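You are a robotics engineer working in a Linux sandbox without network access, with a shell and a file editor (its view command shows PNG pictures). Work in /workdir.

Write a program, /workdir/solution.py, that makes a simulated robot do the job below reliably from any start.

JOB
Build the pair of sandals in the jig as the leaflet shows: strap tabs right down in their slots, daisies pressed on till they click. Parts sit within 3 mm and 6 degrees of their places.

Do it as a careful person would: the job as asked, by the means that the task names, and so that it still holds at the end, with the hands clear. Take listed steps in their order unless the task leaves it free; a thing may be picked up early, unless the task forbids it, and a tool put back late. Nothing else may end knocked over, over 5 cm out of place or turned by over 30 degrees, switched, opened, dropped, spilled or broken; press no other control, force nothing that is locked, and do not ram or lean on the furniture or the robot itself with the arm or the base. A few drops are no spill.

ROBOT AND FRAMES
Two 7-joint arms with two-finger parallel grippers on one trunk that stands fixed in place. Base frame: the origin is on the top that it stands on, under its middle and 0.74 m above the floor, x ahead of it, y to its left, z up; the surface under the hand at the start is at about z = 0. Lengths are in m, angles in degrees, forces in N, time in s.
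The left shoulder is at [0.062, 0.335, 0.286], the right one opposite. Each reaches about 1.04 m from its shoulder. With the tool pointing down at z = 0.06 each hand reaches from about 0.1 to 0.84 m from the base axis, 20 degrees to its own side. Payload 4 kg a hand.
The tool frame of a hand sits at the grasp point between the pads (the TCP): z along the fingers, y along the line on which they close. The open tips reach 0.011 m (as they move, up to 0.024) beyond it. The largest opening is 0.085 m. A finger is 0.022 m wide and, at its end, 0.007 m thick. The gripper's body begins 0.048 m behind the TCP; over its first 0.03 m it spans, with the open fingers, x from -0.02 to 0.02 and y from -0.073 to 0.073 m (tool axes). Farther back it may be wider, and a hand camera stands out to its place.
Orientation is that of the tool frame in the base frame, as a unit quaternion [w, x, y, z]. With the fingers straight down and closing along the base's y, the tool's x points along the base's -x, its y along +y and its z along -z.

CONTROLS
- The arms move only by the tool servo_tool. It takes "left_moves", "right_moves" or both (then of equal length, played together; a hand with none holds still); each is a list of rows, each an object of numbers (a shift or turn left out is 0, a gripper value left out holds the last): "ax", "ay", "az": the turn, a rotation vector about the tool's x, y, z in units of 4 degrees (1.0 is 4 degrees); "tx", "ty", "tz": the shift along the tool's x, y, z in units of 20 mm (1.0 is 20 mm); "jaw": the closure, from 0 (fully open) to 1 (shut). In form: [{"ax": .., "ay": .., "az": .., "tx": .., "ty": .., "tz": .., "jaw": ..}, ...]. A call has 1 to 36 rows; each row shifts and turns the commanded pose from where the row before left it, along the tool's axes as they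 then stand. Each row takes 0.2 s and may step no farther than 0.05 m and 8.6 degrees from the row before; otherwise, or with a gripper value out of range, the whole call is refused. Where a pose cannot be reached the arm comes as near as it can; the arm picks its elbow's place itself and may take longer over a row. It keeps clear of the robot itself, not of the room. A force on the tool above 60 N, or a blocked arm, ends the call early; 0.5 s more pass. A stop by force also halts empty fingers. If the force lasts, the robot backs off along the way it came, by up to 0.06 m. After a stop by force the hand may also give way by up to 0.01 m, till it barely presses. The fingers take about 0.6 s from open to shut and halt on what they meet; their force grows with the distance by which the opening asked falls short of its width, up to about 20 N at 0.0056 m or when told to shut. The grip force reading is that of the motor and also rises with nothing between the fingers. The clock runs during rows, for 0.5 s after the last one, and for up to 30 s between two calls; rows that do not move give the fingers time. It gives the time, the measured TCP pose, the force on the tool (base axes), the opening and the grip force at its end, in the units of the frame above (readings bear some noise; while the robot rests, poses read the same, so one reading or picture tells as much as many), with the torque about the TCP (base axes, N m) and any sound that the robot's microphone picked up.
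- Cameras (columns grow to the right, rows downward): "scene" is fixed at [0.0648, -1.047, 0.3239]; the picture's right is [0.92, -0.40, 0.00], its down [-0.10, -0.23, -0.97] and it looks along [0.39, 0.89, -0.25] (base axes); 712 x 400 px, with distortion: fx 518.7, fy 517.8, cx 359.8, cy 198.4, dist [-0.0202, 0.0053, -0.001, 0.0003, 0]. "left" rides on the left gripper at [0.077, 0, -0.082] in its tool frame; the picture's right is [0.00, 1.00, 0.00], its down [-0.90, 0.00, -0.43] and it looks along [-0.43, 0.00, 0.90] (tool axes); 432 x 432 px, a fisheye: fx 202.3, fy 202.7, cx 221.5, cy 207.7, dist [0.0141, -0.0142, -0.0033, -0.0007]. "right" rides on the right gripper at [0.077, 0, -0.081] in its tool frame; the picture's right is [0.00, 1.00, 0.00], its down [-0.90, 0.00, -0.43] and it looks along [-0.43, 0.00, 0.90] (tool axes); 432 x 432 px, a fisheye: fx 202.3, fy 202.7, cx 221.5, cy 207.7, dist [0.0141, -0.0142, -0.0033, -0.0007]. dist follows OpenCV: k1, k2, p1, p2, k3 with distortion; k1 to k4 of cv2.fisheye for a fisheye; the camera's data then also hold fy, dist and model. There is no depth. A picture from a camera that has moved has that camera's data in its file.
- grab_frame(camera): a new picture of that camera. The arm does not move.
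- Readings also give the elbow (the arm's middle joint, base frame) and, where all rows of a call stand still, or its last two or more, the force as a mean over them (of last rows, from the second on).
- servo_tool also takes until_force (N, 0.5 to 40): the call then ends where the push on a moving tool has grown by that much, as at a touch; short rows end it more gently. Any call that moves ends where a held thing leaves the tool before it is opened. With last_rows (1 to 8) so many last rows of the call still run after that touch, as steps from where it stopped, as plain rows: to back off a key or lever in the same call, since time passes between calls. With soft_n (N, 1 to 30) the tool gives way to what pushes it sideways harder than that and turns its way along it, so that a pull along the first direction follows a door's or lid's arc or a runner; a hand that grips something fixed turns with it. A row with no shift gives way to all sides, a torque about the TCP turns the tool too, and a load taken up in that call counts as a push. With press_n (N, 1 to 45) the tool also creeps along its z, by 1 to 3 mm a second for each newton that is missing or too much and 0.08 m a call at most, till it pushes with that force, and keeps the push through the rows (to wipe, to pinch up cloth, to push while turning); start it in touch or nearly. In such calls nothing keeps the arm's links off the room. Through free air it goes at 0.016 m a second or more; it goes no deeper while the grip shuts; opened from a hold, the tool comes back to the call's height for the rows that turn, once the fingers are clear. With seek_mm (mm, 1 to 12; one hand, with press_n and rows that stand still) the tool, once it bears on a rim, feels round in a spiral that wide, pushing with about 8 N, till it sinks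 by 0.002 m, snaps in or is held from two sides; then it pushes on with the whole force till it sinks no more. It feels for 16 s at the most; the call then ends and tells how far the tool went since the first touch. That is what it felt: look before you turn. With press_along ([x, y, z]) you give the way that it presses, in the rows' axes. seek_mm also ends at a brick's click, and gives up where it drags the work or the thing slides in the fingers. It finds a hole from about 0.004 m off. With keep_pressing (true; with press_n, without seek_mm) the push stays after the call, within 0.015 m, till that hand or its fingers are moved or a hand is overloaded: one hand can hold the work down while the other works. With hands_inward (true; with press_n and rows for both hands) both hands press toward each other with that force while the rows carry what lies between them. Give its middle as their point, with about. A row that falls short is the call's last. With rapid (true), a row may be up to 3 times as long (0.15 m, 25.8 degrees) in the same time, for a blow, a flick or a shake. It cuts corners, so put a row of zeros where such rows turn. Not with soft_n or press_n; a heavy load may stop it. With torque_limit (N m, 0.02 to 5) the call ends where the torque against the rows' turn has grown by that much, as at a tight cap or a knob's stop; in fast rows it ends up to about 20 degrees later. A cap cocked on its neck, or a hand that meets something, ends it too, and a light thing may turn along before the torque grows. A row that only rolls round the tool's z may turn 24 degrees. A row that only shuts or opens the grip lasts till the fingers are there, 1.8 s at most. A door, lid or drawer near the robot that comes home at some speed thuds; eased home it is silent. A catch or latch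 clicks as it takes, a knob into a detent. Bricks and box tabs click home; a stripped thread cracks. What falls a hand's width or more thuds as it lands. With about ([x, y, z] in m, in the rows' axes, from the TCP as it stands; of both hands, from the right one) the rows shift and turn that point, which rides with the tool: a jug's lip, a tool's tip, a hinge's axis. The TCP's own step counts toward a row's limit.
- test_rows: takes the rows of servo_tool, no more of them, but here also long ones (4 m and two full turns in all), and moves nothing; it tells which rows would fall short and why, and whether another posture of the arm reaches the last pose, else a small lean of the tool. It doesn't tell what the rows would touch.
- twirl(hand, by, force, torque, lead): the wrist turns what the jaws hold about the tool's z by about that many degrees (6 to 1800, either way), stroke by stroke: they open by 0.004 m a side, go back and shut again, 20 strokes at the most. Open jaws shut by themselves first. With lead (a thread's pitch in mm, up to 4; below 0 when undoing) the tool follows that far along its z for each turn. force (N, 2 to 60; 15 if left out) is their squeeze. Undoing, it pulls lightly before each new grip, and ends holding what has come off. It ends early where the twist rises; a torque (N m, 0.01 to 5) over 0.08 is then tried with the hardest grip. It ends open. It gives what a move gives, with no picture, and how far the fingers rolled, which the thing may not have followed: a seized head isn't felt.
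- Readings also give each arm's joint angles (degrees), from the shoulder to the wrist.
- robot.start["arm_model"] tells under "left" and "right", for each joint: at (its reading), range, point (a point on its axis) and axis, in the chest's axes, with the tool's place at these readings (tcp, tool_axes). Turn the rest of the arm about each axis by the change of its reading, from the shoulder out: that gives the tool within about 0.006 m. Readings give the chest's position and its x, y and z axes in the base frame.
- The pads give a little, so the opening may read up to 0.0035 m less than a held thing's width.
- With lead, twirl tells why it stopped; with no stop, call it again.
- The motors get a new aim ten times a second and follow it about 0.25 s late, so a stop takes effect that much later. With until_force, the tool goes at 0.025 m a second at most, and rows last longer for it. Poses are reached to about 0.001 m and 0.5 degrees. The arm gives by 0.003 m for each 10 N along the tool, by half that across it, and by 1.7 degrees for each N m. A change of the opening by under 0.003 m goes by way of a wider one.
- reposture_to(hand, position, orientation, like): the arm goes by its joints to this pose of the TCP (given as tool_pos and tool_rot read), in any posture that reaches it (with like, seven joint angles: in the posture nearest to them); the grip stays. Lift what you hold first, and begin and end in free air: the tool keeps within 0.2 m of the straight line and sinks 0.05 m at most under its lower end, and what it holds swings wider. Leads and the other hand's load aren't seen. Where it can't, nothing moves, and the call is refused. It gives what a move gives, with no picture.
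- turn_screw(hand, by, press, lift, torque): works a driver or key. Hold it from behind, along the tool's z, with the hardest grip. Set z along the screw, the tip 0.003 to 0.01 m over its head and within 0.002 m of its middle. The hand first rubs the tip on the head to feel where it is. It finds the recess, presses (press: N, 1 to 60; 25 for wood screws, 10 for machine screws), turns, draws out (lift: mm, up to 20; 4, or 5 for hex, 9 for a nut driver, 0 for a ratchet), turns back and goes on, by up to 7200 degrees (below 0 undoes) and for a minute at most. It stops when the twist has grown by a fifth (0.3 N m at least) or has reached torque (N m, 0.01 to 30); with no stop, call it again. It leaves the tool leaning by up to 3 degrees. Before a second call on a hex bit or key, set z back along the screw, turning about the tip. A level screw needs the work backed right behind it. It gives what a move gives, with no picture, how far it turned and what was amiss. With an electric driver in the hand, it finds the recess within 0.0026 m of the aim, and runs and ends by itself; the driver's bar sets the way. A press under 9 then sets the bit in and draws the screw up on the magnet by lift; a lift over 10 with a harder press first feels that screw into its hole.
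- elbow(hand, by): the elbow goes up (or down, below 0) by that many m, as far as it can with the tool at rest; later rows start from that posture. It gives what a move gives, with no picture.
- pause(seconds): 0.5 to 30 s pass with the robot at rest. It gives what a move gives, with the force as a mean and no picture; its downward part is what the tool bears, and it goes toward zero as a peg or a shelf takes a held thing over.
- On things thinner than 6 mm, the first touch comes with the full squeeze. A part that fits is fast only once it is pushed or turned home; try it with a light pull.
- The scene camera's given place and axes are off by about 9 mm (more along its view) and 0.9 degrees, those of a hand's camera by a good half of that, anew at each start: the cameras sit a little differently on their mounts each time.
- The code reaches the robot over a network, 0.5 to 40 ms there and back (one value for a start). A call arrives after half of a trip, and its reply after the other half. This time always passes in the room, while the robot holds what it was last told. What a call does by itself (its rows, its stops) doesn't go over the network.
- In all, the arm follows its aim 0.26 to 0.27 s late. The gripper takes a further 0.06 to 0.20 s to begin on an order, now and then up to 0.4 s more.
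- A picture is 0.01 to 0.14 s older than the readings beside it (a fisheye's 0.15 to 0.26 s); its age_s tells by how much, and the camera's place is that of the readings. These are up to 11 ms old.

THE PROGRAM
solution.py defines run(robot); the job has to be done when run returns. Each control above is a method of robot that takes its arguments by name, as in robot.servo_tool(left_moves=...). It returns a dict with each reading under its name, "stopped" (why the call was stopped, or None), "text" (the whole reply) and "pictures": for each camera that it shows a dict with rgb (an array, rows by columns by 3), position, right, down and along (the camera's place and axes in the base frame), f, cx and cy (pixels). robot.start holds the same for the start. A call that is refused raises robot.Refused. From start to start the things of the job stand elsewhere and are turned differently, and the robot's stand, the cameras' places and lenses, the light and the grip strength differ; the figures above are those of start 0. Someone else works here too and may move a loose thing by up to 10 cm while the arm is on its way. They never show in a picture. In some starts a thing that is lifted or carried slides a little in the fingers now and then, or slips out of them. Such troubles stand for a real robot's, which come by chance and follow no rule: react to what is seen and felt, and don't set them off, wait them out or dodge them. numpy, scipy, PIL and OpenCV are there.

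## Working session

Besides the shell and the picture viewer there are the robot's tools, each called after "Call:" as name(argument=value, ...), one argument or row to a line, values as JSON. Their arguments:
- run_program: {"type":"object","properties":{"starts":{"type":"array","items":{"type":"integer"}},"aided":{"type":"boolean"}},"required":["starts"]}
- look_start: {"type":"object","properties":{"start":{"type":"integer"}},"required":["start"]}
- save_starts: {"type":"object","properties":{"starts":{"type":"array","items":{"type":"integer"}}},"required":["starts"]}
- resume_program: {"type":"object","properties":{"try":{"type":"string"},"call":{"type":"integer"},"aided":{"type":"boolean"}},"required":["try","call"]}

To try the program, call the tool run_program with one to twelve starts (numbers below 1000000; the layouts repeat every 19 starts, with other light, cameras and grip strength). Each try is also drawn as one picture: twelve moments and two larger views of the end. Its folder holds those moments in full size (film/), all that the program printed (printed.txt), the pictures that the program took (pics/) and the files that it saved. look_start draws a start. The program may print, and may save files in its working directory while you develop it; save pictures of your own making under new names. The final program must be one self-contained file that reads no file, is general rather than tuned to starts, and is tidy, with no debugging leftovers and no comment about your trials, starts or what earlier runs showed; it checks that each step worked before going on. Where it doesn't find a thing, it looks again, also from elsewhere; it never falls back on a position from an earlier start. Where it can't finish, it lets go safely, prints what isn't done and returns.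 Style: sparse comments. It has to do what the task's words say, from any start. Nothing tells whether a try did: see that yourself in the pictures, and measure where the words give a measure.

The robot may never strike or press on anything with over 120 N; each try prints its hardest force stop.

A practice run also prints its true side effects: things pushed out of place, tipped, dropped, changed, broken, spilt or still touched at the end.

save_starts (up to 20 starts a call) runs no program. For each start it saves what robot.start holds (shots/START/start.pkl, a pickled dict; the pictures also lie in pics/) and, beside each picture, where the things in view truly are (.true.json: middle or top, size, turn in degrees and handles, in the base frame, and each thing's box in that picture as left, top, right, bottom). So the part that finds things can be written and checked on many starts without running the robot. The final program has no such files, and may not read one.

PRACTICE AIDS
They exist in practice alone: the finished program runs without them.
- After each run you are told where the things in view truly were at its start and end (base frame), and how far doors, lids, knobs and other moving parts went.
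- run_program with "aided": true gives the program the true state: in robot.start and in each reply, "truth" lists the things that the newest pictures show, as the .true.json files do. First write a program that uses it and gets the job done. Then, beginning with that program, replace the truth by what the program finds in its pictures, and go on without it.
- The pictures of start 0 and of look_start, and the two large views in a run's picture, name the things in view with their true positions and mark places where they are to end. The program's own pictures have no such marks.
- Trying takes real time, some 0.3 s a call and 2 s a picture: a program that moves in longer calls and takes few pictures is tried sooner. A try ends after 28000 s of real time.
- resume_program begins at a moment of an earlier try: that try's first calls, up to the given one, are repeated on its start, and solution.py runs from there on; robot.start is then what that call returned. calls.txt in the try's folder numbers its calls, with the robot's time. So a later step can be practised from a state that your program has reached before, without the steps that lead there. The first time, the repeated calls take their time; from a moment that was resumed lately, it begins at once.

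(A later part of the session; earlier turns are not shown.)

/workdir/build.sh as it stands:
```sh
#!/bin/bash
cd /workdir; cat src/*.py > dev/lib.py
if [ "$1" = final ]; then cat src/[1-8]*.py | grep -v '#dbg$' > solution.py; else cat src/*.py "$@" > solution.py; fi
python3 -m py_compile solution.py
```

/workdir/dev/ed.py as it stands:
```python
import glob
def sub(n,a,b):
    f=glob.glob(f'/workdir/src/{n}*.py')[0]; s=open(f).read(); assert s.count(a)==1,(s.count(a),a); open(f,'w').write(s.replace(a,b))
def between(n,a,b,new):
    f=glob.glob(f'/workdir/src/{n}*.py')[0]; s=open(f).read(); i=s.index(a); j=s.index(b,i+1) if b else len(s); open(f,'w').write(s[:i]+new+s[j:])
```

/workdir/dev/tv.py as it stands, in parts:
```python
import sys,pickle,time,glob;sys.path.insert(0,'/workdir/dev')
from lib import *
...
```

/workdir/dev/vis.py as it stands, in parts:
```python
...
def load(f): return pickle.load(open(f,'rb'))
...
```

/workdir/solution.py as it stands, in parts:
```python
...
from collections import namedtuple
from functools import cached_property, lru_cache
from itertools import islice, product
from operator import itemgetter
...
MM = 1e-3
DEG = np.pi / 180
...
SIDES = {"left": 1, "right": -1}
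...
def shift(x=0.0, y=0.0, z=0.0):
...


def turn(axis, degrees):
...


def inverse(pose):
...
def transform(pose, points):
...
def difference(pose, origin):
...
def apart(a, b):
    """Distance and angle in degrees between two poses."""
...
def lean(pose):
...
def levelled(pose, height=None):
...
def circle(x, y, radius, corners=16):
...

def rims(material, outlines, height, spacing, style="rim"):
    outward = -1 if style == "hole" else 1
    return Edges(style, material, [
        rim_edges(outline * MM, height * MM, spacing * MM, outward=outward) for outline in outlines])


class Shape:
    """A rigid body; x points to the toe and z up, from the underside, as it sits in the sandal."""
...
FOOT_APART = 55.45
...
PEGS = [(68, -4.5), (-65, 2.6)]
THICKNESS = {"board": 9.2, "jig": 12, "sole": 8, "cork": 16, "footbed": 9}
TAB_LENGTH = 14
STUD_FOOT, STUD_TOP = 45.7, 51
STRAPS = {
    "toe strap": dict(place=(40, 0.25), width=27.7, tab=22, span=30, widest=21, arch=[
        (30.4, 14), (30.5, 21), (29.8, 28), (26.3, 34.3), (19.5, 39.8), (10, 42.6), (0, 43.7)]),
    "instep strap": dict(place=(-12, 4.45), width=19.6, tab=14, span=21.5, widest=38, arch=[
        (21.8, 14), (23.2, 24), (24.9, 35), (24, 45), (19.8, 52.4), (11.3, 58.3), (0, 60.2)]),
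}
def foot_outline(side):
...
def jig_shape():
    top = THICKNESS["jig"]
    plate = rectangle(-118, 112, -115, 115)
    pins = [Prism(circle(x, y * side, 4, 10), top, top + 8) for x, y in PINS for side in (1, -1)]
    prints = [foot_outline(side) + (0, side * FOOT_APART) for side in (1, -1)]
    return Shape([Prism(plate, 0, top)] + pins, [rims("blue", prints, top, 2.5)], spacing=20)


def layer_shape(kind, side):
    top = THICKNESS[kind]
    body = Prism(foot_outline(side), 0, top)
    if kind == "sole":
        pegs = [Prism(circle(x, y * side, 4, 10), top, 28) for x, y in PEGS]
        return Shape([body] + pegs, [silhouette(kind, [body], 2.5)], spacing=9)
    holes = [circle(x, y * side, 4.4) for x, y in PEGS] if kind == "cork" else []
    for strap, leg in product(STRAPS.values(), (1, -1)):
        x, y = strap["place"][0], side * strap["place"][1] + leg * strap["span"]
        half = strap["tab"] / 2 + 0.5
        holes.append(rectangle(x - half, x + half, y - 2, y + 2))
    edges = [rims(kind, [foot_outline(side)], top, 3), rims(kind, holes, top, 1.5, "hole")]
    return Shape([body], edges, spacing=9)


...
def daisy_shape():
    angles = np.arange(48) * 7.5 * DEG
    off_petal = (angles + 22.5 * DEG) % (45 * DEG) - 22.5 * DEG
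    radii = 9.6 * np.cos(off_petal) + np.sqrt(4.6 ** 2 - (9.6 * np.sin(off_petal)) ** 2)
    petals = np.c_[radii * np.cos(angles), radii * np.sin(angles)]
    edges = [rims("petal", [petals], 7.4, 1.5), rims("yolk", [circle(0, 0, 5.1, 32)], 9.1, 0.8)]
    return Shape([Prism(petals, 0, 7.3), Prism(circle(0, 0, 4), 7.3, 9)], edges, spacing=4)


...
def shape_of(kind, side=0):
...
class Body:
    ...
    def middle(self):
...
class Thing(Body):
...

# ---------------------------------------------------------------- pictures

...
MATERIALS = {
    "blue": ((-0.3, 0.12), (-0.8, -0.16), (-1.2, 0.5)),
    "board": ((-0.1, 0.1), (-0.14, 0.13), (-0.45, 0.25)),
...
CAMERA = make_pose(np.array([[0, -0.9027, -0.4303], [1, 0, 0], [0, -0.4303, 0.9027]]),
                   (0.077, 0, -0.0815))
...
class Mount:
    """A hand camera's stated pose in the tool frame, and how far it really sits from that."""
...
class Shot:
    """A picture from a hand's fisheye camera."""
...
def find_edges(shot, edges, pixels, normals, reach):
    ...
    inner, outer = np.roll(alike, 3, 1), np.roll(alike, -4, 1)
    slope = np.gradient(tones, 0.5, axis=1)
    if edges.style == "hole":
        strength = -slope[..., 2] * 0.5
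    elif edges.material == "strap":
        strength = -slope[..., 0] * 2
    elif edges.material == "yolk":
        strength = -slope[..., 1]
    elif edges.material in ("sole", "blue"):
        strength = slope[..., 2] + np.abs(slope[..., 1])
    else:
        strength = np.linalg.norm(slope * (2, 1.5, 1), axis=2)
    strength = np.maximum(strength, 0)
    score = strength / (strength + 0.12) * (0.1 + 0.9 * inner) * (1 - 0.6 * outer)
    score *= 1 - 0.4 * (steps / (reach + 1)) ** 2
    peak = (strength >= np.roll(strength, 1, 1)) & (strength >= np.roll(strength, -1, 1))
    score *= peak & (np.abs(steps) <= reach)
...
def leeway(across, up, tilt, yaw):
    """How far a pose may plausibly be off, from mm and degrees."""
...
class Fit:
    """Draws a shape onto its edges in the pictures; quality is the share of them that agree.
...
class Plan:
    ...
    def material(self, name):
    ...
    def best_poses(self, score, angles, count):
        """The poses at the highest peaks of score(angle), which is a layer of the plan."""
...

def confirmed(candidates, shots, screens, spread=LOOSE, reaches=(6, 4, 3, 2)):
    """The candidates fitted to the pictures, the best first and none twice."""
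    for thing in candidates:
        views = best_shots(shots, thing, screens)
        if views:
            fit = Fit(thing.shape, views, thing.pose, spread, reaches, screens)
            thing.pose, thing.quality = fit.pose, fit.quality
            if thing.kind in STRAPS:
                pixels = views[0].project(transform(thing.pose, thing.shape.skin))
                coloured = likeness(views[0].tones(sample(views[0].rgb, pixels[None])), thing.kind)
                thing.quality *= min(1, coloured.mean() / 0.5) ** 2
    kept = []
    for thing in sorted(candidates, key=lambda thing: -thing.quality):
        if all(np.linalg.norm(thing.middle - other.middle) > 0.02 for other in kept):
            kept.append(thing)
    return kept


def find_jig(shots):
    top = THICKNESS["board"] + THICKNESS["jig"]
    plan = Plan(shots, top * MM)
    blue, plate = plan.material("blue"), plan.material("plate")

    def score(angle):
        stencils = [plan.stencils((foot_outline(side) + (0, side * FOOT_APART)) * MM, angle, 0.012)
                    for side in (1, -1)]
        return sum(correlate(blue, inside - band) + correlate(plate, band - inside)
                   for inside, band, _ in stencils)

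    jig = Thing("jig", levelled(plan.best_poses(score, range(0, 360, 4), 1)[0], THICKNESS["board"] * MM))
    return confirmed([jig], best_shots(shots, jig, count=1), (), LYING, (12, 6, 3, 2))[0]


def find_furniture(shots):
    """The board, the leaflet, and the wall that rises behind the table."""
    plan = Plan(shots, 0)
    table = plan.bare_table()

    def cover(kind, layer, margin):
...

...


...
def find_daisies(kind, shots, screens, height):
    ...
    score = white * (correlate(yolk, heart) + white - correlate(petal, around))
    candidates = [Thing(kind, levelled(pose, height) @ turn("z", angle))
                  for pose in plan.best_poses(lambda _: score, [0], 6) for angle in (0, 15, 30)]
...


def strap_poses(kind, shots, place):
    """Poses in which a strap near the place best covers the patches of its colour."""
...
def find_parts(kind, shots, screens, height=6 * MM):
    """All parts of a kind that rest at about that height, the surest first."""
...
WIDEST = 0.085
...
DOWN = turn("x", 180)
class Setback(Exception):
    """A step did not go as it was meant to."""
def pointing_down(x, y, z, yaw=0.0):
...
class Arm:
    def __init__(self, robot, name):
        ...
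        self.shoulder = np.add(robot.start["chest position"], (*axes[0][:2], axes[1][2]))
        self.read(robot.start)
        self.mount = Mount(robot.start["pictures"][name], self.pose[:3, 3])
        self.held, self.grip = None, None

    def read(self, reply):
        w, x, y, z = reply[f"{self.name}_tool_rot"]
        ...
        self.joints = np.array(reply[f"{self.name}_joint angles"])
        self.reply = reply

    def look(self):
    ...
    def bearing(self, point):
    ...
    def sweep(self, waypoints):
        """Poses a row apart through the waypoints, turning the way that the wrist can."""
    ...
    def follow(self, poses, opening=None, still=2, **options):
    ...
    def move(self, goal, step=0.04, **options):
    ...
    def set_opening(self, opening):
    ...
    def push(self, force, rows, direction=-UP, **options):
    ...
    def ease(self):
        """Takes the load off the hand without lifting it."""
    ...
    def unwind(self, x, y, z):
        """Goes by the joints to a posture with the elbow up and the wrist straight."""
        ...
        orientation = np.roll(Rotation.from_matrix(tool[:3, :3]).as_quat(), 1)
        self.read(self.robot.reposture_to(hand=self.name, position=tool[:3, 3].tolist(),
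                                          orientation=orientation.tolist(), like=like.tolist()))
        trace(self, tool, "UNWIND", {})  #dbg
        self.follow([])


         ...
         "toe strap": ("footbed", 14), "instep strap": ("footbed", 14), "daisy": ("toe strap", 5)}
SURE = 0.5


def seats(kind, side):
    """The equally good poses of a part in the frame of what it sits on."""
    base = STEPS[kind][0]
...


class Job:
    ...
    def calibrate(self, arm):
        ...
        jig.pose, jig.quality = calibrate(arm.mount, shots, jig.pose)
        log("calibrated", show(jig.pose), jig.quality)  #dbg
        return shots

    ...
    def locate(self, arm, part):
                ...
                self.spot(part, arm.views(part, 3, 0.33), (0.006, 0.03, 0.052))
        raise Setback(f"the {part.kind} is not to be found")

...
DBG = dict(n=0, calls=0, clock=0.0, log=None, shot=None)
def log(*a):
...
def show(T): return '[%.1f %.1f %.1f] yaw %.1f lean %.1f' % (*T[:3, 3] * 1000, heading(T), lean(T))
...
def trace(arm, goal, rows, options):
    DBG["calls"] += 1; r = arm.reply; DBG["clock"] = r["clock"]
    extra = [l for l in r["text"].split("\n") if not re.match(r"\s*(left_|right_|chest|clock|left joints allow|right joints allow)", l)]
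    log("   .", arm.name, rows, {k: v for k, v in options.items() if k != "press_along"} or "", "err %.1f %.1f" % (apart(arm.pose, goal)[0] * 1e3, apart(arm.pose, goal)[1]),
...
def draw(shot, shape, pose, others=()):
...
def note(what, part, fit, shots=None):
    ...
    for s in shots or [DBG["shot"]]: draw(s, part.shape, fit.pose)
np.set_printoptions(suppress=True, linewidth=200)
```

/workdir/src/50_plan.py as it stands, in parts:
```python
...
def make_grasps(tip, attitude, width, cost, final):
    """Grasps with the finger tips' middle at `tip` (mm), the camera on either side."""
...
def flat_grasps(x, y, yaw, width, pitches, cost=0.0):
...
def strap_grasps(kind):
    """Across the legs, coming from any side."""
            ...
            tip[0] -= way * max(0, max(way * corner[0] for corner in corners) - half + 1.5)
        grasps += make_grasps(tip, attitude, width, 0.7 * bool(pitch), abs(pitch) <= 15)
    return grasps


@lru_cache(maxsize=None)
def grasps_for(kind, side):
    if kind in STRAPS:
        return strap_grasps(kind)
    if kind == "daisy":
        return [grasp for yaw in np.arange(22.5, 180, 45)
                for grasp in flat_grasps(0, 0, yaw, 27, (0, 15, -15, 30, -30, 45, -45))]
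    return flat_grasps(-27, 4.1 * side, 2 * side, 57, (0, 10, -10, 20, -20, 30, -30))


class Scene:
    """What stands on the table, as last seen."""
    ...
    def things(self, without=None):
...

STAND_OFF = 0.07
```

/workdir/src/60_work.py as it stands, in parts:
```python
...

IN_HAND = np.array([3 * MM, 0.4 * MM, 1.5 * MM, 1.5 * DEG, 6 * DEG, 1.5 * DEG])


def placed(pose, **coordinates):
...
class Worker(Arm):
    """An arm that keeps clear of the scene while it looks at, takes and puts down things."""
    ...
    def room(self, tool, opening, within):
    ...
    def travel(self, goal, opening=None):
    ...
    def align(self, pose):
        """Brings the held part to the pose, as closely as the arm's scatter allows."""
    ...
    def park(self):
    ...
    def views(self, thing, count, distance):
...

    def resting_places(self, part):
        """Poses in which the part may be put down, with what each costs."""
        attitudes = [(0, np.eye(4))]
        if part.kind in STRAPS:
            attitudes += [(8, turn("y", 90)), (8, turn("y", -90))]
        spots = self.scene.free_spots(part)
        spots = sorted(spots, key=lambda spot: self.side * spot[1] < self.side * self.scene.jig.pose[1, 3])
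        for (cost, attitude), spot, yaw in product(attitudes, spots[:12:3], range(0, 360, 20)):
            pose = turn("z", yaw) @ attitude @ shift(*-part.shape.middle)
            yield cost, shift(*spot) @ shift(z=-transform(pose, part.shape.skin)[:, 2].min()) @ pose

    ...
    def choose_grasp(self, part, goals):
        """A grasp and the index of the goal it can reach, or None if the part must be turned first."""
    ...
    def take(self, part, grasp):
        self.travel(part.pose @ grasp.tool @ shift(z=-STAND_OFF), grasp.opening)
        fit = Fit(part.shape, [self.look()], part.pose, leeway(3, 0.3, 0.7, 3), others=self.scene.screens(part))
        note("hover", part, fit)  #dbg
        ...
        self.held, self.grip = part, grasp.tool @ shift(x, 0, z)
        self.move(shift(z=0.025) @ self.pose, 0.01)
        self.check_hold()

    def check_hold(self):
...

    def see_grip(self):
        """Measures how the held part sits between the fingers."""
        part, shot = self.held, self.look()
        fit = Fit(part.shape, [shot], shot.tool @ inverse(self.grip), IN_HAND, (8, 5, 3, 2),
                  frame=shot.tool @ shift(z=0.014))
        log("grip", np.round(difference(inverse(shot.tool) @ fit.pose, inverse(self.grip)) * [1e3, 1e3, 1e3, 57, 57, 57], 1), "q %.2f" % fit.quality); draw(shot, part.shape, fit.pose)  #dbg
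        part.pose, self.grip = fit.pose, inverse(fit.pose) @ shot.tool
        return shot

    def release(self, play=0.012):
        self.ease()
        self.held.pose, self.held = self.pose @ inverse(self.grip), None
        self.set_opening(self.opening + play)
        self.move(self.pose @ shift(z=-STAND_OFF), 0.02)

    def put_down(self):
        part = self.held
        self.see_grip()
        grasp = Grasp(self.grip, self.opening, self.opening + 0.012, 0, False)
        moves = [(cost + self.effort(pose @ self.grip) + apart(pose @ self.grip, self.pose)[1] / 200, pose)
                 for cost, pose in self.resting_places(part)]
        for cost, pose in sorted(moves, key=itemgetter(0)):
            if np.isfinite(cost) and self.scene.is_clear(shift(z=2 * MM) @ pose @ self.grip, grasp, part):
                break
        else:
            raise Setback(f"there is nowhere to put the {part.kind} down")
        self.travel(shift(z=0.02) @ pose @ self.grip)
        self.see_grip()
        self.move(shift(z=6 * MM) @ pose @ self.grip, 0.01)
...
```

View /workdir/v/a.png

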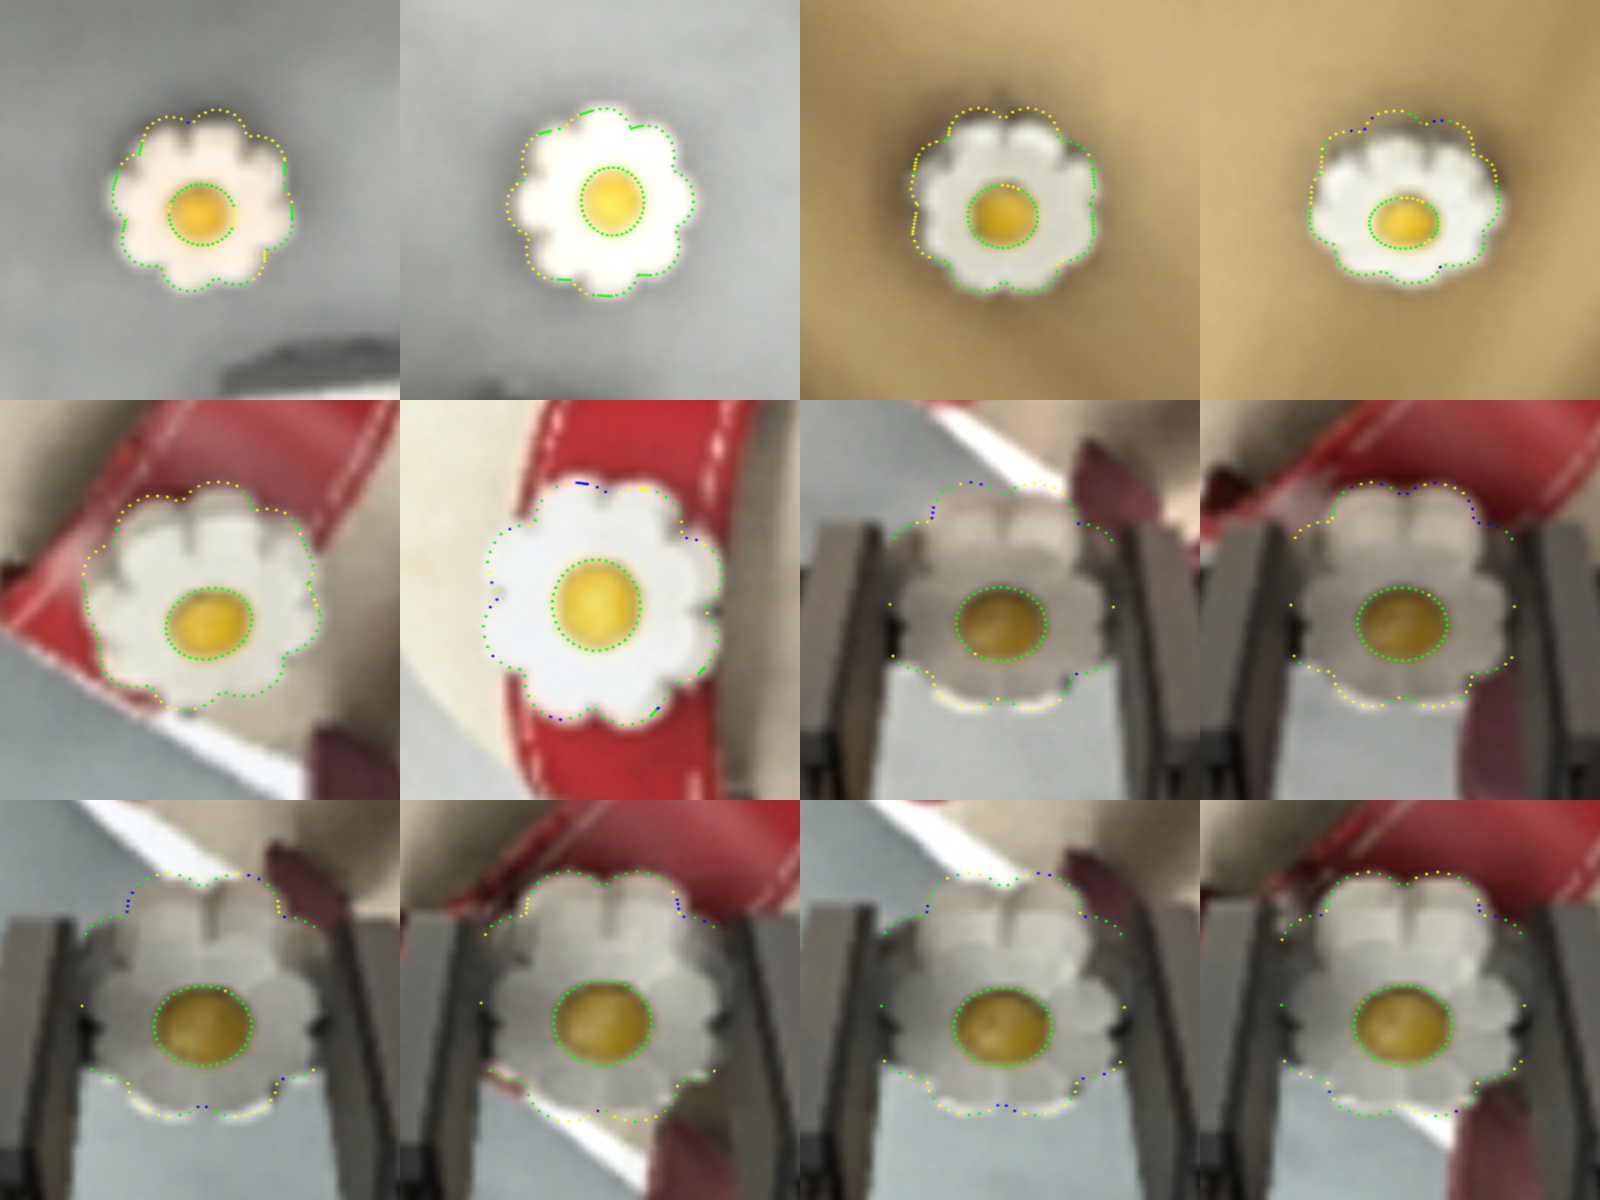

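```bash
cd /workdir && cp -r src /tmp/src_012 && cat > /tmp/e.py <<'E'
import sys; sys.path.insert(0,'/workdir/dev')
from ed import *
# prints as zero-thickness layers
sub('10','"jig": 12, "sole": 8','"jig": 12, "print": 0, "sole": 8')
sub('10','[rims("blue", prints, top, 2.5)]','[rims("print", prints, top, 2.5)]')
sub('10','''    if kind == "sole":
        pegs''','''    if kind == "print":
        return Shape([body], [rims(kind, [foot_outline(side)], top, 2.5)], spacing=9)
    if kind == "sole":
        pegs''')
sub('10','''    edges = [rims("petal", [petals], 7.4, 1.5), rims("yolk", [circle(0, 0, 5.1, 32)], 9.1, 0.8)]
''','''    edges = [rims("petal", [petals], 7.4, 1.5), rims("yolk", [circle(0, 0, 5.1, 32)], 9.1, 0.5),
             rims("petal", [petals], 0.5, 1.5, facing=-1),
             rims("petal", [circle(0, 0, 2.9)], 0, 0.4, "hole", facing=-1)]
''')
sub('10','''def rims(material, outlines, height, spacing, style="rim"):''','''def rims(material, outlines, height, spacing, style="rim", facing=1):''')
sub('10','spacing * MM, outward=outward)','spacing * MM, facing, outward)')
sub('20','    "blue": (','    "print": (')
sub('20','("sole", "blue")','("sole", "print")')
sub('30','plan.material("blue")','plan.material("print")')
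between('30','    candidates = [Thing(kind, levelled(pose, height) @ turn("z", angle))','def strap_poses','''    faces = (np.eye(4), shift(z=8 * MM) @ turn("x", 180))
    candidates = [Thing(kind, levelled(pose, height) @ turn("z", angle) @ face)
                  for pose in plan.best_poses(lambda _: score, [0], 6)
                  for angle, face in product((0, 15, 30), faces)]
    return confirmed(candidates, shots, screens, leeway(10, 10, 10, 30), (4, 3, 2, 2))


''')
sub('40','''        self.read(self.robot.reposture_to(hand=self.name, position=tool[:3, 3].tolist(),
                                          orientation=orientation.tolist(), like=like.tolist()))
''','''        with suppress(self.robot.Refused):
            self.read(self.robot.reposture_to(hand=self.name, position=tool[:3, 3].tolist(),
                                              orientation=orientation.tolist(), like=like.tolist()))
''')
sub('40','''        self.held, self.grip = None, None

''','''
''')
sub('40','''        self.read(robot.start)
''','''        self.held, self.grip, self.clicked = None, None, False
        self.read(robot.start)
''')
sub('40','''        self.reply = reply
''','''        self.clicked |= "click" in str(reply.get("sound"))
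        self.reply = reply
''')
sub('10','from functools','from contextlib import suppress\nfrom functools')
sub('50','''        grasps += make_grasps(tip, attitude, width, 0.7 * bool(pitch), abs(pitch) <= 15)
    return grasps
''','''        grasps += make_grasps(tip, attitude, width, 0.7 * bool(pitch), abs(pitch) <= 15)
    return grasps


def band_grasps(kind):
    """Across the band's edges, at the crown or at a leg."""
    strap, grasps = STRAPS[kind], []
    leg, crown = shape_of(kind).most[1] / MM - 1, strap["arch"][-1][1]
    places = {0: (0, 0, crown), 90: (0, leg, strap["widest"]), -90: (0, -leg, strap["widest"])}
    for (outward, place), slant in product(places.items(), range(-60, 61, 15)):
        attitude = turn("z", 90) @ turn("y", outward + slant)
        grasps += make_grasps(transform(attitude, (0, 0, -10)) + place, attitude, strap["width"], 4, False)
    return grasps
''')
sub('50','        return strap_grasps(kind)\n','        return strap_grasps(kind) + band_grasps(kind)\n')
sub('50','(0, 15, -15, 30, -30, 45, -45))]','range(-60, 61, 15))]')
sub('50','''    return flat_grasps(-27, 4.1 * side, 2 * side, 57, (0, 10, -10, 20, -20, 30, -30))
''','''    return [grasp for x, y, yaw, width, cost in ACROSS_FOOT
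            for grasp in flat_grasps(x, y * side, yaw * side, width, range(-30, 31, 10), cost)]
''')
sub('50','''final")
''','''final")
STAND_OFF = 0.07
# Where the foot's sides run nearly parallel: x, y, yaw, width and cost.
ACROSS_FOOT = [(-27, 4.1, 2, 57, 0), (-50, 2.9, 2, 58, 1.5), (42, 0.3, -8, 75, 4)]
''')
sub('50','''

STAND_OFF = 0.07
''','') if False else None
s=open('/workdir/src/50_plan.py').read(); assert s.endswith('\n\n\nSTAND_OFF = 0.07\n'); open('/workdir/src/50_plan.py','w').write(s[:-len('\n\nSTAND_OFF = 0.07\n')])

sub('60','''IN_HAND = np.array([3 * MM, 0.4 * MM, 1.5 * MM, 1.5 * DEG, 6 * DEG, 1.5 * DEG])
''','''SURE = 0.5
SLIDES = [shift(x=0.01), shift(x=-0.01), shift(z=0.008), turn("y", 12), turn("y", -12)]
''')
sub('60','''        attitudes = [(0, np.eye(4))]
        if part.kind in STRAPS:
            attitudes += [(8, turn("y", 90)), (8, turn("y", -90))]
''','''        attitudes = [(0, np.eye(4))]
        if part.kind in STRAPS:
            attitudes += [(8, turn("y", 90)), (8, turn("y", -90))]
        if part.kind == "daisy" and lean(part.pose) > 90:
            attitudes += [(8, turn("y", 68) @ turn("z", yaw)) for yaw in np.arange(22.5, 360, 45)]
            attitudes += [(24, turn("y", 180))]
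''')
sub('60','others=self.scene.screens(part))','others=self.scene.things(part))')
sub('60','''        self.move(shift(z=0.025) @ self.pose, 0.01)
        self.check_hold()
''','''        self.move(shift(z=0.025) @ self.pose, 0.01)
        self.see_grip()
''')
between('60','    def see_grip','    def put_down','''    def see_grip(self):
        """Measures how the held part sits between the fingers."""
        self.check_hold()
        part, shot = self.held, self.look()
        pads = shot.tool @ shift(z=0.014)
        spread = np.r_[np.array([3, 0.4, 1.5]) * MM, np.array([1.5, 1 if part.kind == "daisy" else 6, 1.5]) * DEG]

        def fit_after(slide):
            guess = pads @ slide @ inverse(self.grip @ shift(z=0.014))
            return Fit(part.shape, [shot], guess, spread, (8, 5, 3, 2), frame=pads)

        fit = fit_after(np.eye(4))
        for slide in SLIDES if fit.quality < 0.7 else ():
            other = fit_after(slide)
            fit = other if other.quality > fit.quality + 0.1 else fit
        log("grip", np.round(difference(inverse(shot.tool) @ fit.pose, inverse(self.grip)) * [1e3, 1e3, 1e3, 57, 57, 57], 1), "q %.2f" % fit.quality); draw(shot, part.shape, fit.pose)  #dbg
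        if fit.quality < 0.35:
            raise Setback(f"the {part.kind} sits oddly in the fingers")
        part.pose, self.grip = fit.pose, inverse(fit.pose) @ shot.tool
        return shot

    def release(self):
        self.ease()
        self.held.pose, self.held = self.pose @ inverse(self.grip), None
        self.set_opening(self.opening + 0.01)
        self.move(self.pose @ shift(z=-STAND_OFF), 0.02)

''')
sub('60','self.opening + 0.012, 0, False)','self.opening + 0.01, 0, False)')
s=open('/workdir/src/60_work.py').read()
s+='''
    def recover(self):
        """Sets down what the hand holds and draws it back."""
        if self.held:
            with suppress(Setback):
                self.put_down()
        if self.held:
            self.move(placed(self.pose, z=0), 0.01, until_force=2.5)
            self.release()
        elif self.pose[2, 3] < 0.15:
            self.move(self.pose @ shift(z=-STAND_OFF), 0.02)
'''
open('/workdir/src/60_work.py','w').write(s)
E
python3 /tmp/e.py && cat > src/70_task.py <<'E'


# ---------------------------------------------------------------- the job

# What each part sits on, how far it sinks from its first touch, and the push that seats it.
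Step = namedtuple("Step", "base depth force")
STEPS = {
    "sole": Step("print", 8 * MM, 12),
    "cork": Step("sole", 20 * MM, 12),
    "footbed": Step("cork", 4 * MM, 12),
    "toe strap": Step("footbed", TAB_LENGTH * MM, 18),
    "instep strap": Step("footbed", TAB_LENGTH * MM, 18),
    "daisy": Step("toe strap", (STUD_TOP - STUD_FOOT) * MM, 30),
}
HEIGHTS = (0.006, 0.03, 0.052)


def seats(kind, side):
    """The equally good poses of a part in the frame of what it sits on."""
    top = THICKNESS.get(STEPS[kind].base, STUD_FOOT)
    if kind == "daisy":
        return [shift(z=top * MM) @ turn("z", yaw + 22.5) for yaw in range(0, 360, 45)]
    if kind in STRAPS:
        x, y = STRAPS[kind]["place"]
        seat = shift(x * MM, y * side * MM, (top - TAB_LENGTH) * MM)
        return [seat, seat @ turn("z", 180)]
    return [shift(z=top * MM)]


class Job:
    def __init__(self, robot):
        self.robot, self.scene = robot, Scene()
        self.arms = {side: Worker(robot, name, self.scene) for name, side in SIDES.items()}
        for side, arm in self.arms.items():
            arm.partner = self.arms[-side]

    def missing(self):
        return [step for step in product(STEPS, SIDES.values()) if step not in self.scene.built]

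    def base(self, kind, side):
        return self.scene.built[STEPS[kind].base, side]

    def hand_for(self, thing, side, swap=False):
        """The arm that is to handle the thing, with the other one out of its way."""
        arm = self.arms[1 if thing.middle[1] > self.scene.jig.middle[1] - 0.2 * side else -1]
        arm = arm.partner if swap else arm
        arm.partner.park()
        return arm

    def prepare(self):
        scene, arms = self.scene, self.arms.values()
        shots = [Shot(self.robot.start["pictures"][arm.name], arm.mount, arm.opening) for arm in arms]
        for y, z in ((0.4, 0.3), (0.2, 0.33), (0.55, 0.33)):
            for arm in arms:
                arm.move(placed(arm.pose, x=0.4, z=0.36))
                arm.unwind(0.45, y * arm.side, z)
                shots.append(arm.look())
            scene.jig = find_jig(shots)
            log("jig", show(scene.jig.pose), scene.jig.quality)  #dbg
            if scene.jig.quality > 0.4:
                break
        else:
            raise Setback("the jig is not to be found")
        for arm in arms:
            arm.partner.park()
            shots += self.calibrate(arm) + self.overview(arm)
        scene.board, scene.leaflet, wall = find_furniture(shots)
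        scene.fixtures.append(wall)
        for side in SIDES.values():
            place = shift(0, side * FOOT_APART * MM, THICKNESS["jig"] * MM)
            scene.built["print", side] = Thing("print", scene.jig.pose @ place, side)
        log("furniture", [show(thing.pose) for thing in (scene.board, scene.leaflet, wall)])  #dbg
        for kind in STEPS:
            found = find_parts(kind, shots, [scene.leaflet])
            scene.loose += [part for part in found[:2] if part.quality > 0.3]
            log("survey", kind, [(part.side, show(part.pose), "%.2f" % part.quality) for part in found[:3]])  #dbg

    def calibrate(self, arm):
        jig, shots = self.scene.jig, []
        for swing in (0, 20):
            for out, height, twist, pitch in ((0.04, 0.19, -75, 0), (0.11, 0.2, 0, -20),
                                              (0.04, 0.19, 85, 0), (0.14, 0.35, 30, 0)):
                yaw = turn("z", arm.bearing(jig.middle) + twist * arm.side + swing)
                eye = shift(*jig.pose[:2, 3]) @ yaw @ shift(out, 0, height)
                tool = eye @ DOWN @ turn("y", pitch) @ shift(*-CAMERA[:3, 3])
                arm.follow(arm.sweep([arm.pose, tool]), still=3)
                shots.append(arm.look())
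            pose, quality = calibrate(arm.mount, shots, jig.pose)
            log("calibrated", show(pose), quality)  #dbg
            if quality > SURE:
                jig.pose = pose
                return shots
            arm.mount.error = np.eye(4)
            jig.pose = find_jig(shots).pose
        raise Setback(f"the {arm.name} camera cannot be calibrated")

    def overview(self, arm, nearer=0.0):
        shots = []
        for x, y, z, yaw in ((0.42, 0.22, 0.25, 75), (0.52, 0.36, 0.31, 0), (0.42, 0.52, 0.25, -75)):
            y = self.scene.jig.pose[1, 3] + (y - 2 * nearer) * arm.side
            with suppress(Setback):
                arm.travel(pointing_down(x - nearer, y, z, yaw * arm.side), WIDEST)
            shots.append(arm.look())
        return shots

    def refind_jig(self, arm, mark):
        """Finds a part of the build again and carries the jig and the rest along with it."""
        scene = self.scene
        found = [thing for thing in find_parts(mark.kind, arm.views(mark, 3, 0.33), (), mark.pose[2, 3])
                 if thing.side == mark.side and abs(thing.pose[2, 3] - mark.pose[2, 3]) < 4 * MM]
        if found and found[0].quality > SURE and apart(found[0].pose, mark.pose)[0] > 4 * MM:
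            change = levelled(found[0].pose, 0) @ inverse(levelled(mark.pose, 0))
            log("JIG MOVED", show(change))  #dbg
            for thing in (scene.jig, *scene.built.values()):
                thing.pose = change @ thing.pose

    def measure(self, part, pose, shots):
        """Whether the pictures show the part at about that pose; if so, it is moved there."""
        others = self.scene.things(part)
        poses = [pose]
        if part.kind in STRAPS:
            poses += strap_poses(part.kind, shots, transform(pose, part.shape.middle))
        best = confirmed([Thing(part.kind, pose, part.side) for pose in poses], shots, others)[0]
        if part.kind == "daisy" and lean(best.pose) < 7:
            best.pose = levelled(best.pose)
            confirmed([best], shots, others, leeway(3, 3, 0.01, 5))
        note("locate", Thing(part.kind, pose, part.side), best, shots)  #dbg
        if best.quality < SURE or self.is_twin(part, best):
            return False
        part.pose, part.quality = best.pose, best.quality
        return True

    def is_twin(self, part, thing):
        return any(other.kind == part.kind and np.linalg.norm(other.middle - thing.middle) < 0.018
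                   for other in self.scene.things(part))

    def sightings(self, part, shots):
        """Where else in the pictures the part may be, the likeliest first."""
        screens = [self.scene.leaflet, *self.scene.built.values()]
        found = [thing for height in HEIGHTS for thing in find_parts(part.kind, shots, screens, height)
                 if thing.side == part.side and thing.quality > 0.25 and not self.is_twin(part, thing)]
        log("sightings", [(show(thing.pose), "%.2f" % thing.quality) for thing in distinct(found)])  #dbg
        return distinct(found)[:2]

    def searches(self, arm, part):
        """Sets of pictures that take in more and more of the table."""
        with suppress(Setback):
            yield arm.views(part, 3, 0.33)
        for nearer in (0, 0.08):
            shots = []
            for arm in self.arms.values():
                arm.partner.park()
                shots += self.overview(arm, nearer)
            yield shots

    def locate(self, part, side, swap):
        """Measures the part from close by, wherever it is, and returns the arm that did so."""
        arm, shots = self.hand_for(part, side, swap), []
        with suppress(Setback):
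            shots = arm.close_ups(part)
        if shots and self.measure(part, part.pose, shots):
            return arm
        for shots in filter(None, chain([shots], self.searches(arm, part))):
            for sighting in self.sightings(part, shots):
                with suppress(Setback):
                    arm = self.hand_for(sighting, side, swap)
                    if self.measure(part, sighting.pose, arm.close_ups(sighting)):
                        return arm
        raise Setback(f"the {part.kind} is not to be found")

    def is_seated(self, part, side, shots):
        base = self.base(part.kind, side)
        goal = min((base.pose @ seat for seat in seats(part.kind, side)),
                   key=lambda goal: apart(goal, part.pose)[1])
        fit = Fit(part.shape, shots, goal, leeway(3, 3, 0.2, 5), others=self.scene.things(part))
        rise = (transform(fit.pose, part.shape.skin) - transform(goal, part.shape.skin))[:, 2]
        distance, angle = apart(levelled(fit.pose, goal[2, 3]), goal)
        note("seated rise %.1f" % (np.abs(rise).max() * 1e3), Thing(part.kind, goal, part.side), fit, shots)  #dbg
        seated = (fit.quality > 0.45 and np.abs(rise).max() < 2.5 * MM and distance < 2.7 * MM
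                  and (angle < 5 or part.kind == "daisy"))
        if seated:
            part.pose = levelled(fit.pose)
        return seated

    def aim(self, arm, base, seat, side):
        """Holds the part beside its seat and measures both in one picture."""
        scene, part = self.scene, arm.held
        tool = shift(z=STEPS[part.kind].depth + 0.022) @ base.pose @ seat @ arm.grip
        aside = 0.085 * side * scene.jig.pose[:3, 1] if part.side else -0.03 * tool[:3, 0]
        tool = shift(*aside) @ tool
        while arm.room(tool, arm.opening, 0.01) < 8 * MM and tool[2, 3] < 0.2:
            tool = shift(z=0.01) @ tool
        arm.travel(tool)
        shot = arm.see_grip()
        fit = Fit(base.shape, [shot], base.pose, leeway(10, 0.1, 0.01, 10), others=scene.things(base))
        note("base", base, fit, [shot])  #dbg
        if fit.quality < 0.4 or apart(fit.pose, base.pose)[0] > 5 * MM:
            arm.recover()
            self.refind_jig(arm, base if base.side else self.base(base.kind, side))
            raise Setback(f"the {base.kind} is no longer where it was")
        base.pose = fit.pose

    def insert(self, arm, seat, side):
        part = arm.held
        base, step = self.base(part.kind, side), STEPS[part.kind]

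        def height():
            arm.check_hold()
            log("   at", np.round(difference(part.pose, goal) * [1e3, 1e3, 1e3, 57, 57, 57], 1), arm.force)  #dbg
            return part.pose[2, 3] - goal[2, 3]

        for _ in range(3):
            self.aim(arm, base, seat, side)
            goal = base.pose @ seat
            arm.travel(shift(z=step.depth + 0.01) @ goal @ arm.grip)
            arm.move(shift(z=step.depth + 3 * MM) @ goal @ arm.grip, 2 * MM)
            arm.see_grip()
            arm.align(shift(z=step.depth + 2 * MM) @ goal)
            arm.clicked = False
            height()  #dbg
            arm.move(shift(z=-4 * MM) @ goal @ arm.grip, 3 * MM, until_force=5)
            if height() > min(0.65 * step.depth, 3.5 * MM):
                log("SEEK")  #dbg
                arm.push(12, 4, seek_mm=3)
            if height() < min(0.65 * step.depth, 3.5 * MM):
                if part.kind == "daisy":  #dbg
                    for f in (6, 10, 15, 20, 25): arm.push(f, 6); height()  #dbg
                arm.push(step.force, 8)
                if height() < 2.2 * MM:
                    arm.release()
                    return
            log("RETRY")  #dbg
            arm.move(shift(z=step.depth + 0.01) @ goal @ arm.grip, 5 * MM)
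        raise Setback(f"the {part.kind} does not go home")

    def pick_part(self, kind, side):
        """The loose part nearest to its side; one not seen so far is first looked for at the jig."""
        scene, own = self.scene, side if kind in THICKNESS else 0
        parts = [part for part in scene.loose if (part.kind, part.side) == (kind, own)]
        if not parts:
            parts = [Thing(kind, scene.jig.pose, own)]
            scene.loose += parts
        return max(parts, key=lambda part: self.base(kind, side).middle[1] * 0 + np.sign(self.base(kind, side).middle[1] - scene.jig.middle[1]) * part.middle[1])

    def mount(self, kind, side):
        part, places = self.pick_part(kind, side), seats(kind, side)
        setbacks = 0
        for _ in range(10):
            try:
                arm = self.locate(part, self.half(side), swap=setbacks % 3 == 2)
                grasp, index = arm.choose_grasp(part, [self.base(kind, side).pose @ seat for seat in places])
                arm.take(part, grasp)
                if index is None:
                    arm.put_down()
                    continue
                self.insert(arm, places[index], side)
                if any(self.is_seated(part, side, arm.close_ups(part)) for _ in range(2)):
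                    self.scene.loose.remove(part)
                    self.scene.built[kind, side] = part
                    return
            except Setback as setback:
                log("SETBACK", setback)  #dbg
                setbacks += 1
                if setbacks == 6:
                    raise
                for arm in self.arms.values():
                    arm.recover()
        raise Setback(f"the {kind} does not stay in its place")

    def half(self, side):
        """On which of the robot's sides that sandal lies."""
        return side if self.scene.jig.pose[1, 1] > -0.3 else -side

    def inspect(self):
        """Looks both sandals over and counts what is out of place as loose again."""
        built = self.scene.built
        for side in SIDES.values():
            arm = self.hand_for(built["toe strap", side], self.half(side))
            shots = arm.views(built["toe strap", side], 2, 0.2)
            for kind in (*STRAPS, "daisy"):
                part = built[kind, side]
                if (STEPS[kind].base, side) not in built or not (
                        self.is_seated(part, side, shots) or self.is_seated(part, side, arm.close_ups(part))):
                    log("UNSEATED", kind, side)  #dbg
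                    self.scene.loose.append(built.pop((kind, side)))

    def build(self):
        for _ in range(3):
            for kind, side in self.missing():
                log("=====", kind, side); save_state(self)  #dbg
                self.mount(kind, side)
            self.inspect()
            if not self.missing():
                return
        raise Setback("parts keep coming loose")


def run(robot):
    job = Job(robot)
    try:
        job.prepare()
        job.build()
        print("Both sandals are built.")
    except (Setback, robot.Refused) as trouble:
        names = {side: name for name, side in SIDES.items()}
        undone = ", ".join(f"{names[side]} {kind}" for kind, side in job.missing())
        print(f"Stopped: {trouble}. Not done: {undone}.")
    for arm in job.arms.values():
        with suppress(Setback, robot.Refused):
            arm.recover()
            arm.park()
E
cat > /tmp/e.py <<'E'
import sys; sys.path.insert(0,'/workdir/dev')
from ed import *
sub('70','self.base(kind, side).middle[1] * 0 + np.sign(self.base(kind, side).middle[1] - scene.jig.middle[1]) * part.middle[1]','self.half(side) * part.middle[1]')
sub('10','import islice, product','import chain, islice, product')
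sub('30','''    kept = []
    for thing in sorted(candidates, key=lambda thing: -thing.quality):
        if all(np.linalg.norm(thing.middle - other.middle) > 0.02 for other in kept):
            kept.append(thing)
    return kept
''','''    return distinct(candidates)
''')
sub('30','''def confirmed(''','''def distinct(things):
    kept = []
    for thing in sorted(things, key=lambda thing: -thing.quality):
        if all(np.linalg.norm(thing.middle - other.middle) > 0.02 for other in kept):
            kept.append(thing)
    return kept


def confirmed(''')
sub('60','''    def resting_places''','''    def close_ups(self, part):
        return self.views(part, 2, 0.21 if part.side else 0.17)

    def resting_places''')
sub('70','''        with suppress(Setback):
            yield arm.views(part, 3, 0.33)
''','''        with suppress(Setback):
            arm.partner.park()
            yield arm.views(part, 3, 0.33)
''')
sub('90','''np.set_printoptions''','''def save_state(job):
    sc = job.scene; t = lambda x: (x.kind, x.pose, x.side, x.quality)
    pickle.dump(dict(fixtures=[t(x) for x in sc.fixtures], board=t(sc.board), leaflet=t(sc.leaflet), jig=t(sc.jig), loose=[t(x) for x in sc.loose],
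        built={k: t(x) for k, x in sc.built.items()}, calls=DBG["calls"], arms={s: dict(shoulder=a.shoulder, pose=a.pose, opening=a.opening, joints=a.joints, mount=vars(a.mount)) for s, a in job.arms.items()}),
        open("s%03d.pkl" % DBG["calls"], "wb"))
def load_state(robot, S):
    def t(x):
        thing = Thing(*x[:3]); thing.quality = x[3]; return thing
    job = Job.__new__(Job); job.robot = robot; job.scene = sc = Scene(); job.arms = {}; DBG["calls"] = S["calls"]
    sc.fixtures, sc.loose = [t(x) for x in S["fixtures"]], [t(x) for x in S["loose"]]
    sc.board, sc.leaflet, sc.jig, sc.built = t(S["board"]), t(S["leaflet"]), t(S["jig"]), {k: t(x) for k, x in S["built"].items()}
    for name, s in SIDES.items():
        a = job.arms[s] = Worker.__new__(Worker); d = dict(S["arms"][s]); a.mount = Mount.__new__(Mount); vars(a.mount).update(d.pop("mount")); vars(a).update(d)
        a.robot, a.name, a.side, a.scene, a.held, a.grip, a.clicked = robot, name, s, sc, None, None, False
        p = np.array([0.43, 0.52 * s, 0.2]); a.rest = pointing_down(*p, a.bearing(p))
        if robot: a.read(robot.start)
    for s, a in job.arms.items(): a.partner = job.arms[-s]
    return job
np.set_printoptions''')
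sub('90','''    extra = [l''','''    if any(k not in DBG.setdefault("keys", set(r)) for k in r): log("KEYS", {k: r[k] for k in r if k not in DBG["keys"]})
    extra = [l''')
E
python3 /tmp/e.py && cat > dev/resume.py <<'E'
# python3 dev/resume.py RUN CALL [extra.py] : build solution.py that goes on from a saved state
import sys,glob,pickle,subprocess,numpy as np
S=pickle.load(open(glob.glob(f'/workdir/runs/{sys.argv[1]}*/s{int(sys.argv[2]):03d}.pkl')[0],'rb'))
np.set_printoptions(precision=12,threshold=10000)
code='\nfrom numpy import array, float32\nSTATE = %r\nJob0 = Job\ndef _init(self, robot): vars(self).update(vars(load_state(robot, STATE)))\nJob.__init__ = _init\nJob.prepare = lambda self: None\n'%S
if len(sys.argv)>3: code+=open(sys.argv[3]).read()
open('/tmp/resume.py','w').write(code); subprocess.run(['/workdir/build.sh','/tmp/resume.py'])
E
cat > S <<'E'
#!/usr/bin/env python3
# S runprefix : compact summary of unusual events
import sys,glob,re
for d in sorted(glob.glob(f'/workdir/runs/{sys.argv[1]}*')):
    try: L=open(d+'/log.txt').read().split('\n')
    except Exception: print(d,'no log'); continue
    out=[];step=''
    for l in L:
        w=l.split()
        if len(w)<3: continue
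        if w[2]=='=====': step=w[3][:4]+('L' if w[-1]=='1' else 'R'); continue
        t=' '.join(w[2:]); q=re.search(r'q (\d\.\d+)$',t); ev=None
        if w[2] in('SETBACK','SEEK','RETRY','UNSEATED','JIG','TEST','FINGER') and 'every row' not in t: ev=t[:70]
        elif w[2]=='grasp' and w[-1]=='None': ev='regrasp '+w[6]
        elif q and float(q[1])<(0.5 if w[2]=='grip' else 0.58): ev=w[2]+' q'+q[1]
        elif w[2]=='seated' and float(w[4])>1.7: ev='rise '+w[4]
        elif 'UNWIND' in t and int(w[0])>9: ev='unwind'
        elif w[2]=='.' and re.search(r'stopped|thud|crack|reach',t) and not re.search(r'touch *$|ELBOW|touch.*click',t): ev=re.split(r' w [\d.-]+ ',t)[-1][:90]
        elif w[2]=='grip':
            v=[abs(float(x)) for x in re.search(r'\[(.*)\]',t)[1].split()]
            if max(v)>3.5: ev='slide '+re.search(r'\[.*\]',t)[0]
        if ev: out.append(f'{w[0]} {step} {ev}')
    print('##',d.split('/')[-1],'L%d'%(int(d.split('start')[-1])%19),' '.join(L[-2].split()[:2]),'clicks',sum('click' in l and ' . ' in l for l in L),open(d+'/printed.txt').read().strip()[-150:])
    print('   '+'; '.join(out[:int(sys.argv[2]) if len(sys.argv)>2 else 25]))
E
chmod +x S; ./build.sh && python3 -m pyflakes solution.py 2>&1 | head
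```

```text
python3.13: No module named pyflakes
```

Call:
run_program(
  starts=[26,40],
)

```text
start 26: the program ran to its end; ended at 1041 s after 786 calls; force stops 0; side effects: none; picture: runs/013_start26/film.png
truly, at the start (base frame, m): sandal jig middle [0.336, -0.11, 0.019], turned -90.0 degrees; left rubber sole middle [0.344, 0.179, 0.023], turned -90.0 degrees; left cork platform middle [0.312, 0.059, 0.017], turned -91.0 degrees; left footbed middle [0.343, 0.342, 0.013], turned -67.0 degrees; toe strap middle [0.479, 0.285, 0.035], turned -95.0 degrees; instep strap middle [0.557, 0.147, 0.031], turned 107.0 degrees; right rubber sole middle [0.344, -0.294, 0.023], turned -90.0 degrees; right cork platform middle [0.267, -0.553, 0.017], turned 65.0 degrees; right footbed middle [0.246, -0.399, 0.014], turned -96.0 degrees; toe strap middle [0.557, -0.374, 0.026], turned -96.0 degrees; instep strap middle [0.47, -0.51, 0.04], turned 101.0 degrees; daisy middle [0.484, 0.003, 0.014], turned -155.0 degrees; daisy middle [0.434, -0.409, 0.014], turned -18.0 degrees; sandal leaflet middle [0.644, -0.11, 0.133], turned -90.0 degrees; sandal board middle [0.374, -0.11, 0.013], turned -90.0 degrees
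truly, at the end (base frame, m): sandal jig middle [0.336, -0.11, 0.019], turned -90.0 degrees; left rubber sole middle [0.339, -0.056, 0.035], turned -90.0 degrees; left cork platform middle [0.338, -0.055, 0.037], turned -90.0 degrees; left footbed middle [0.338, -0.055, 0.05], turned -90.0 degrees; toe strap middle [0.378, -0.054, 0.066], turned -90.0 degrees; instep strap middle [0.326, -0.051, 0.071], turned 90.0 degrees; right rubber sole middle [0.34, -0.165, 0.035], turned -90.0 degrees; right cork platform middle [0.34, -0.165, 0.037], turned -91.0 degrees; right footbed middle [0.34, -0.165, 0.05], turned -91.0 degrees; toe strap middle [0.38, -0.165, 0.066], turned -91.0 degrees; instep strap middle [0.329, -0.169, 0.071], turned 90.0 degrees; daisy middle [0.378, -0.054, 0.092], turned -156.0 degrees; daisy middle [0.38, -0.165, 0.092], turned -24.0 degrees
Stopped: the daisy is not to be found. Not done: right daisy.

start 40: the program ran to its end; ended at 274 s after 189 calls; force stops 0; side effects: none; picture: runs/013_start40/film.png
truly, at the start (base frame, m): sandal jig middle [0.286, -0.11, 0.019], turned -90.0 degrees; left rubber sole middle [0.294, 0.179, 0.023], turned -90.0 degrees; left cork platform middle [0.294, 0.074, 0.017], turned -90.0 degrees; left footbed middle [0.27, 0.333, 0.014], turned 109.0 degrees; toe strap middle [0.511, 0.262, 0.026], turned 78.0 degrees; instep strap middle [0.459, 0.11, 0.042], turned -90.0 degrees; right rubber sole middle [0.294, -0.294, 0.023], turned -90.0 degrees; right cork platform middle [0.388, -0.57, 0.016], turned -73.0 degrees; right footbed middle [0.224, -0.398, 0.014], turned 89.0 degrees; toe strap middle [0.511, -0.369, 0.03], turned -136.0 degrees; instep strap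 middle [0.366, -0.432, 0.04], turned 162.0 degrees; daisy middle [0.461, -0.043, 0.014], turned 140.0 degrees; daisy middle [0.426, -0.324, 0.014], turned 89.0 degrees; sandal leaflet middle [0.594, -0.11, 0.133], turned -90.0 degrees; sandal board middle [0.324, -0.11, 0.013], turned -90.0 degrees
truly, at the end (base frame, m): sandal jig middle [0.286, -0.11, 0.019], turned -90.0 degrees; left rubber sole middle [0.288, -0.054, 0.035], turned -89.0 degrees; left cork platform middle [0.294, 0.074, 0.017], turned -90.0 degrees; left footbed middle [0.27, 0.333, 0.014], turned 109.0 degrees; toe strap middle [0.511, 0.262, 0.026], turned 78.0 degrees; instep strap middle [0.459, 0.11, 0.042], turned -90.0 degrees; right rubber sole middle [0.294, -0.294, 0.023], turned -90.0 degrees; right cork platform middle [0.388, -0.57, 0.016], turned -73.0 degrees; right footbed middle [0.224, -0.398, 0.014], turned 89.0 degrees; toe strap middle [0.511, -0.369, 0.03], turned -136.0 degrees; instep strap middle [0.366, -0.432, 0.04], turned 162.0 degrees; daisy middle [0.461, -0.043, 0.014], turned 140.0 degrees; daisy middle [0.426, -0.324, 0.014], turned 89.0 degrees; sandal leaflet middle [0.594, -0.11, 0.133], turned -90.0 degrees; sandal board middle [0.324, -0.11, 0.013], turned -90.0 degrees
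Stopped: the right hand has no clear way. Not done: right sole, left cork, right cork, left footbed, right footbed, left toe strap, right toe strap, left instep strap, right instep strap, left daisy, right daisy.
```

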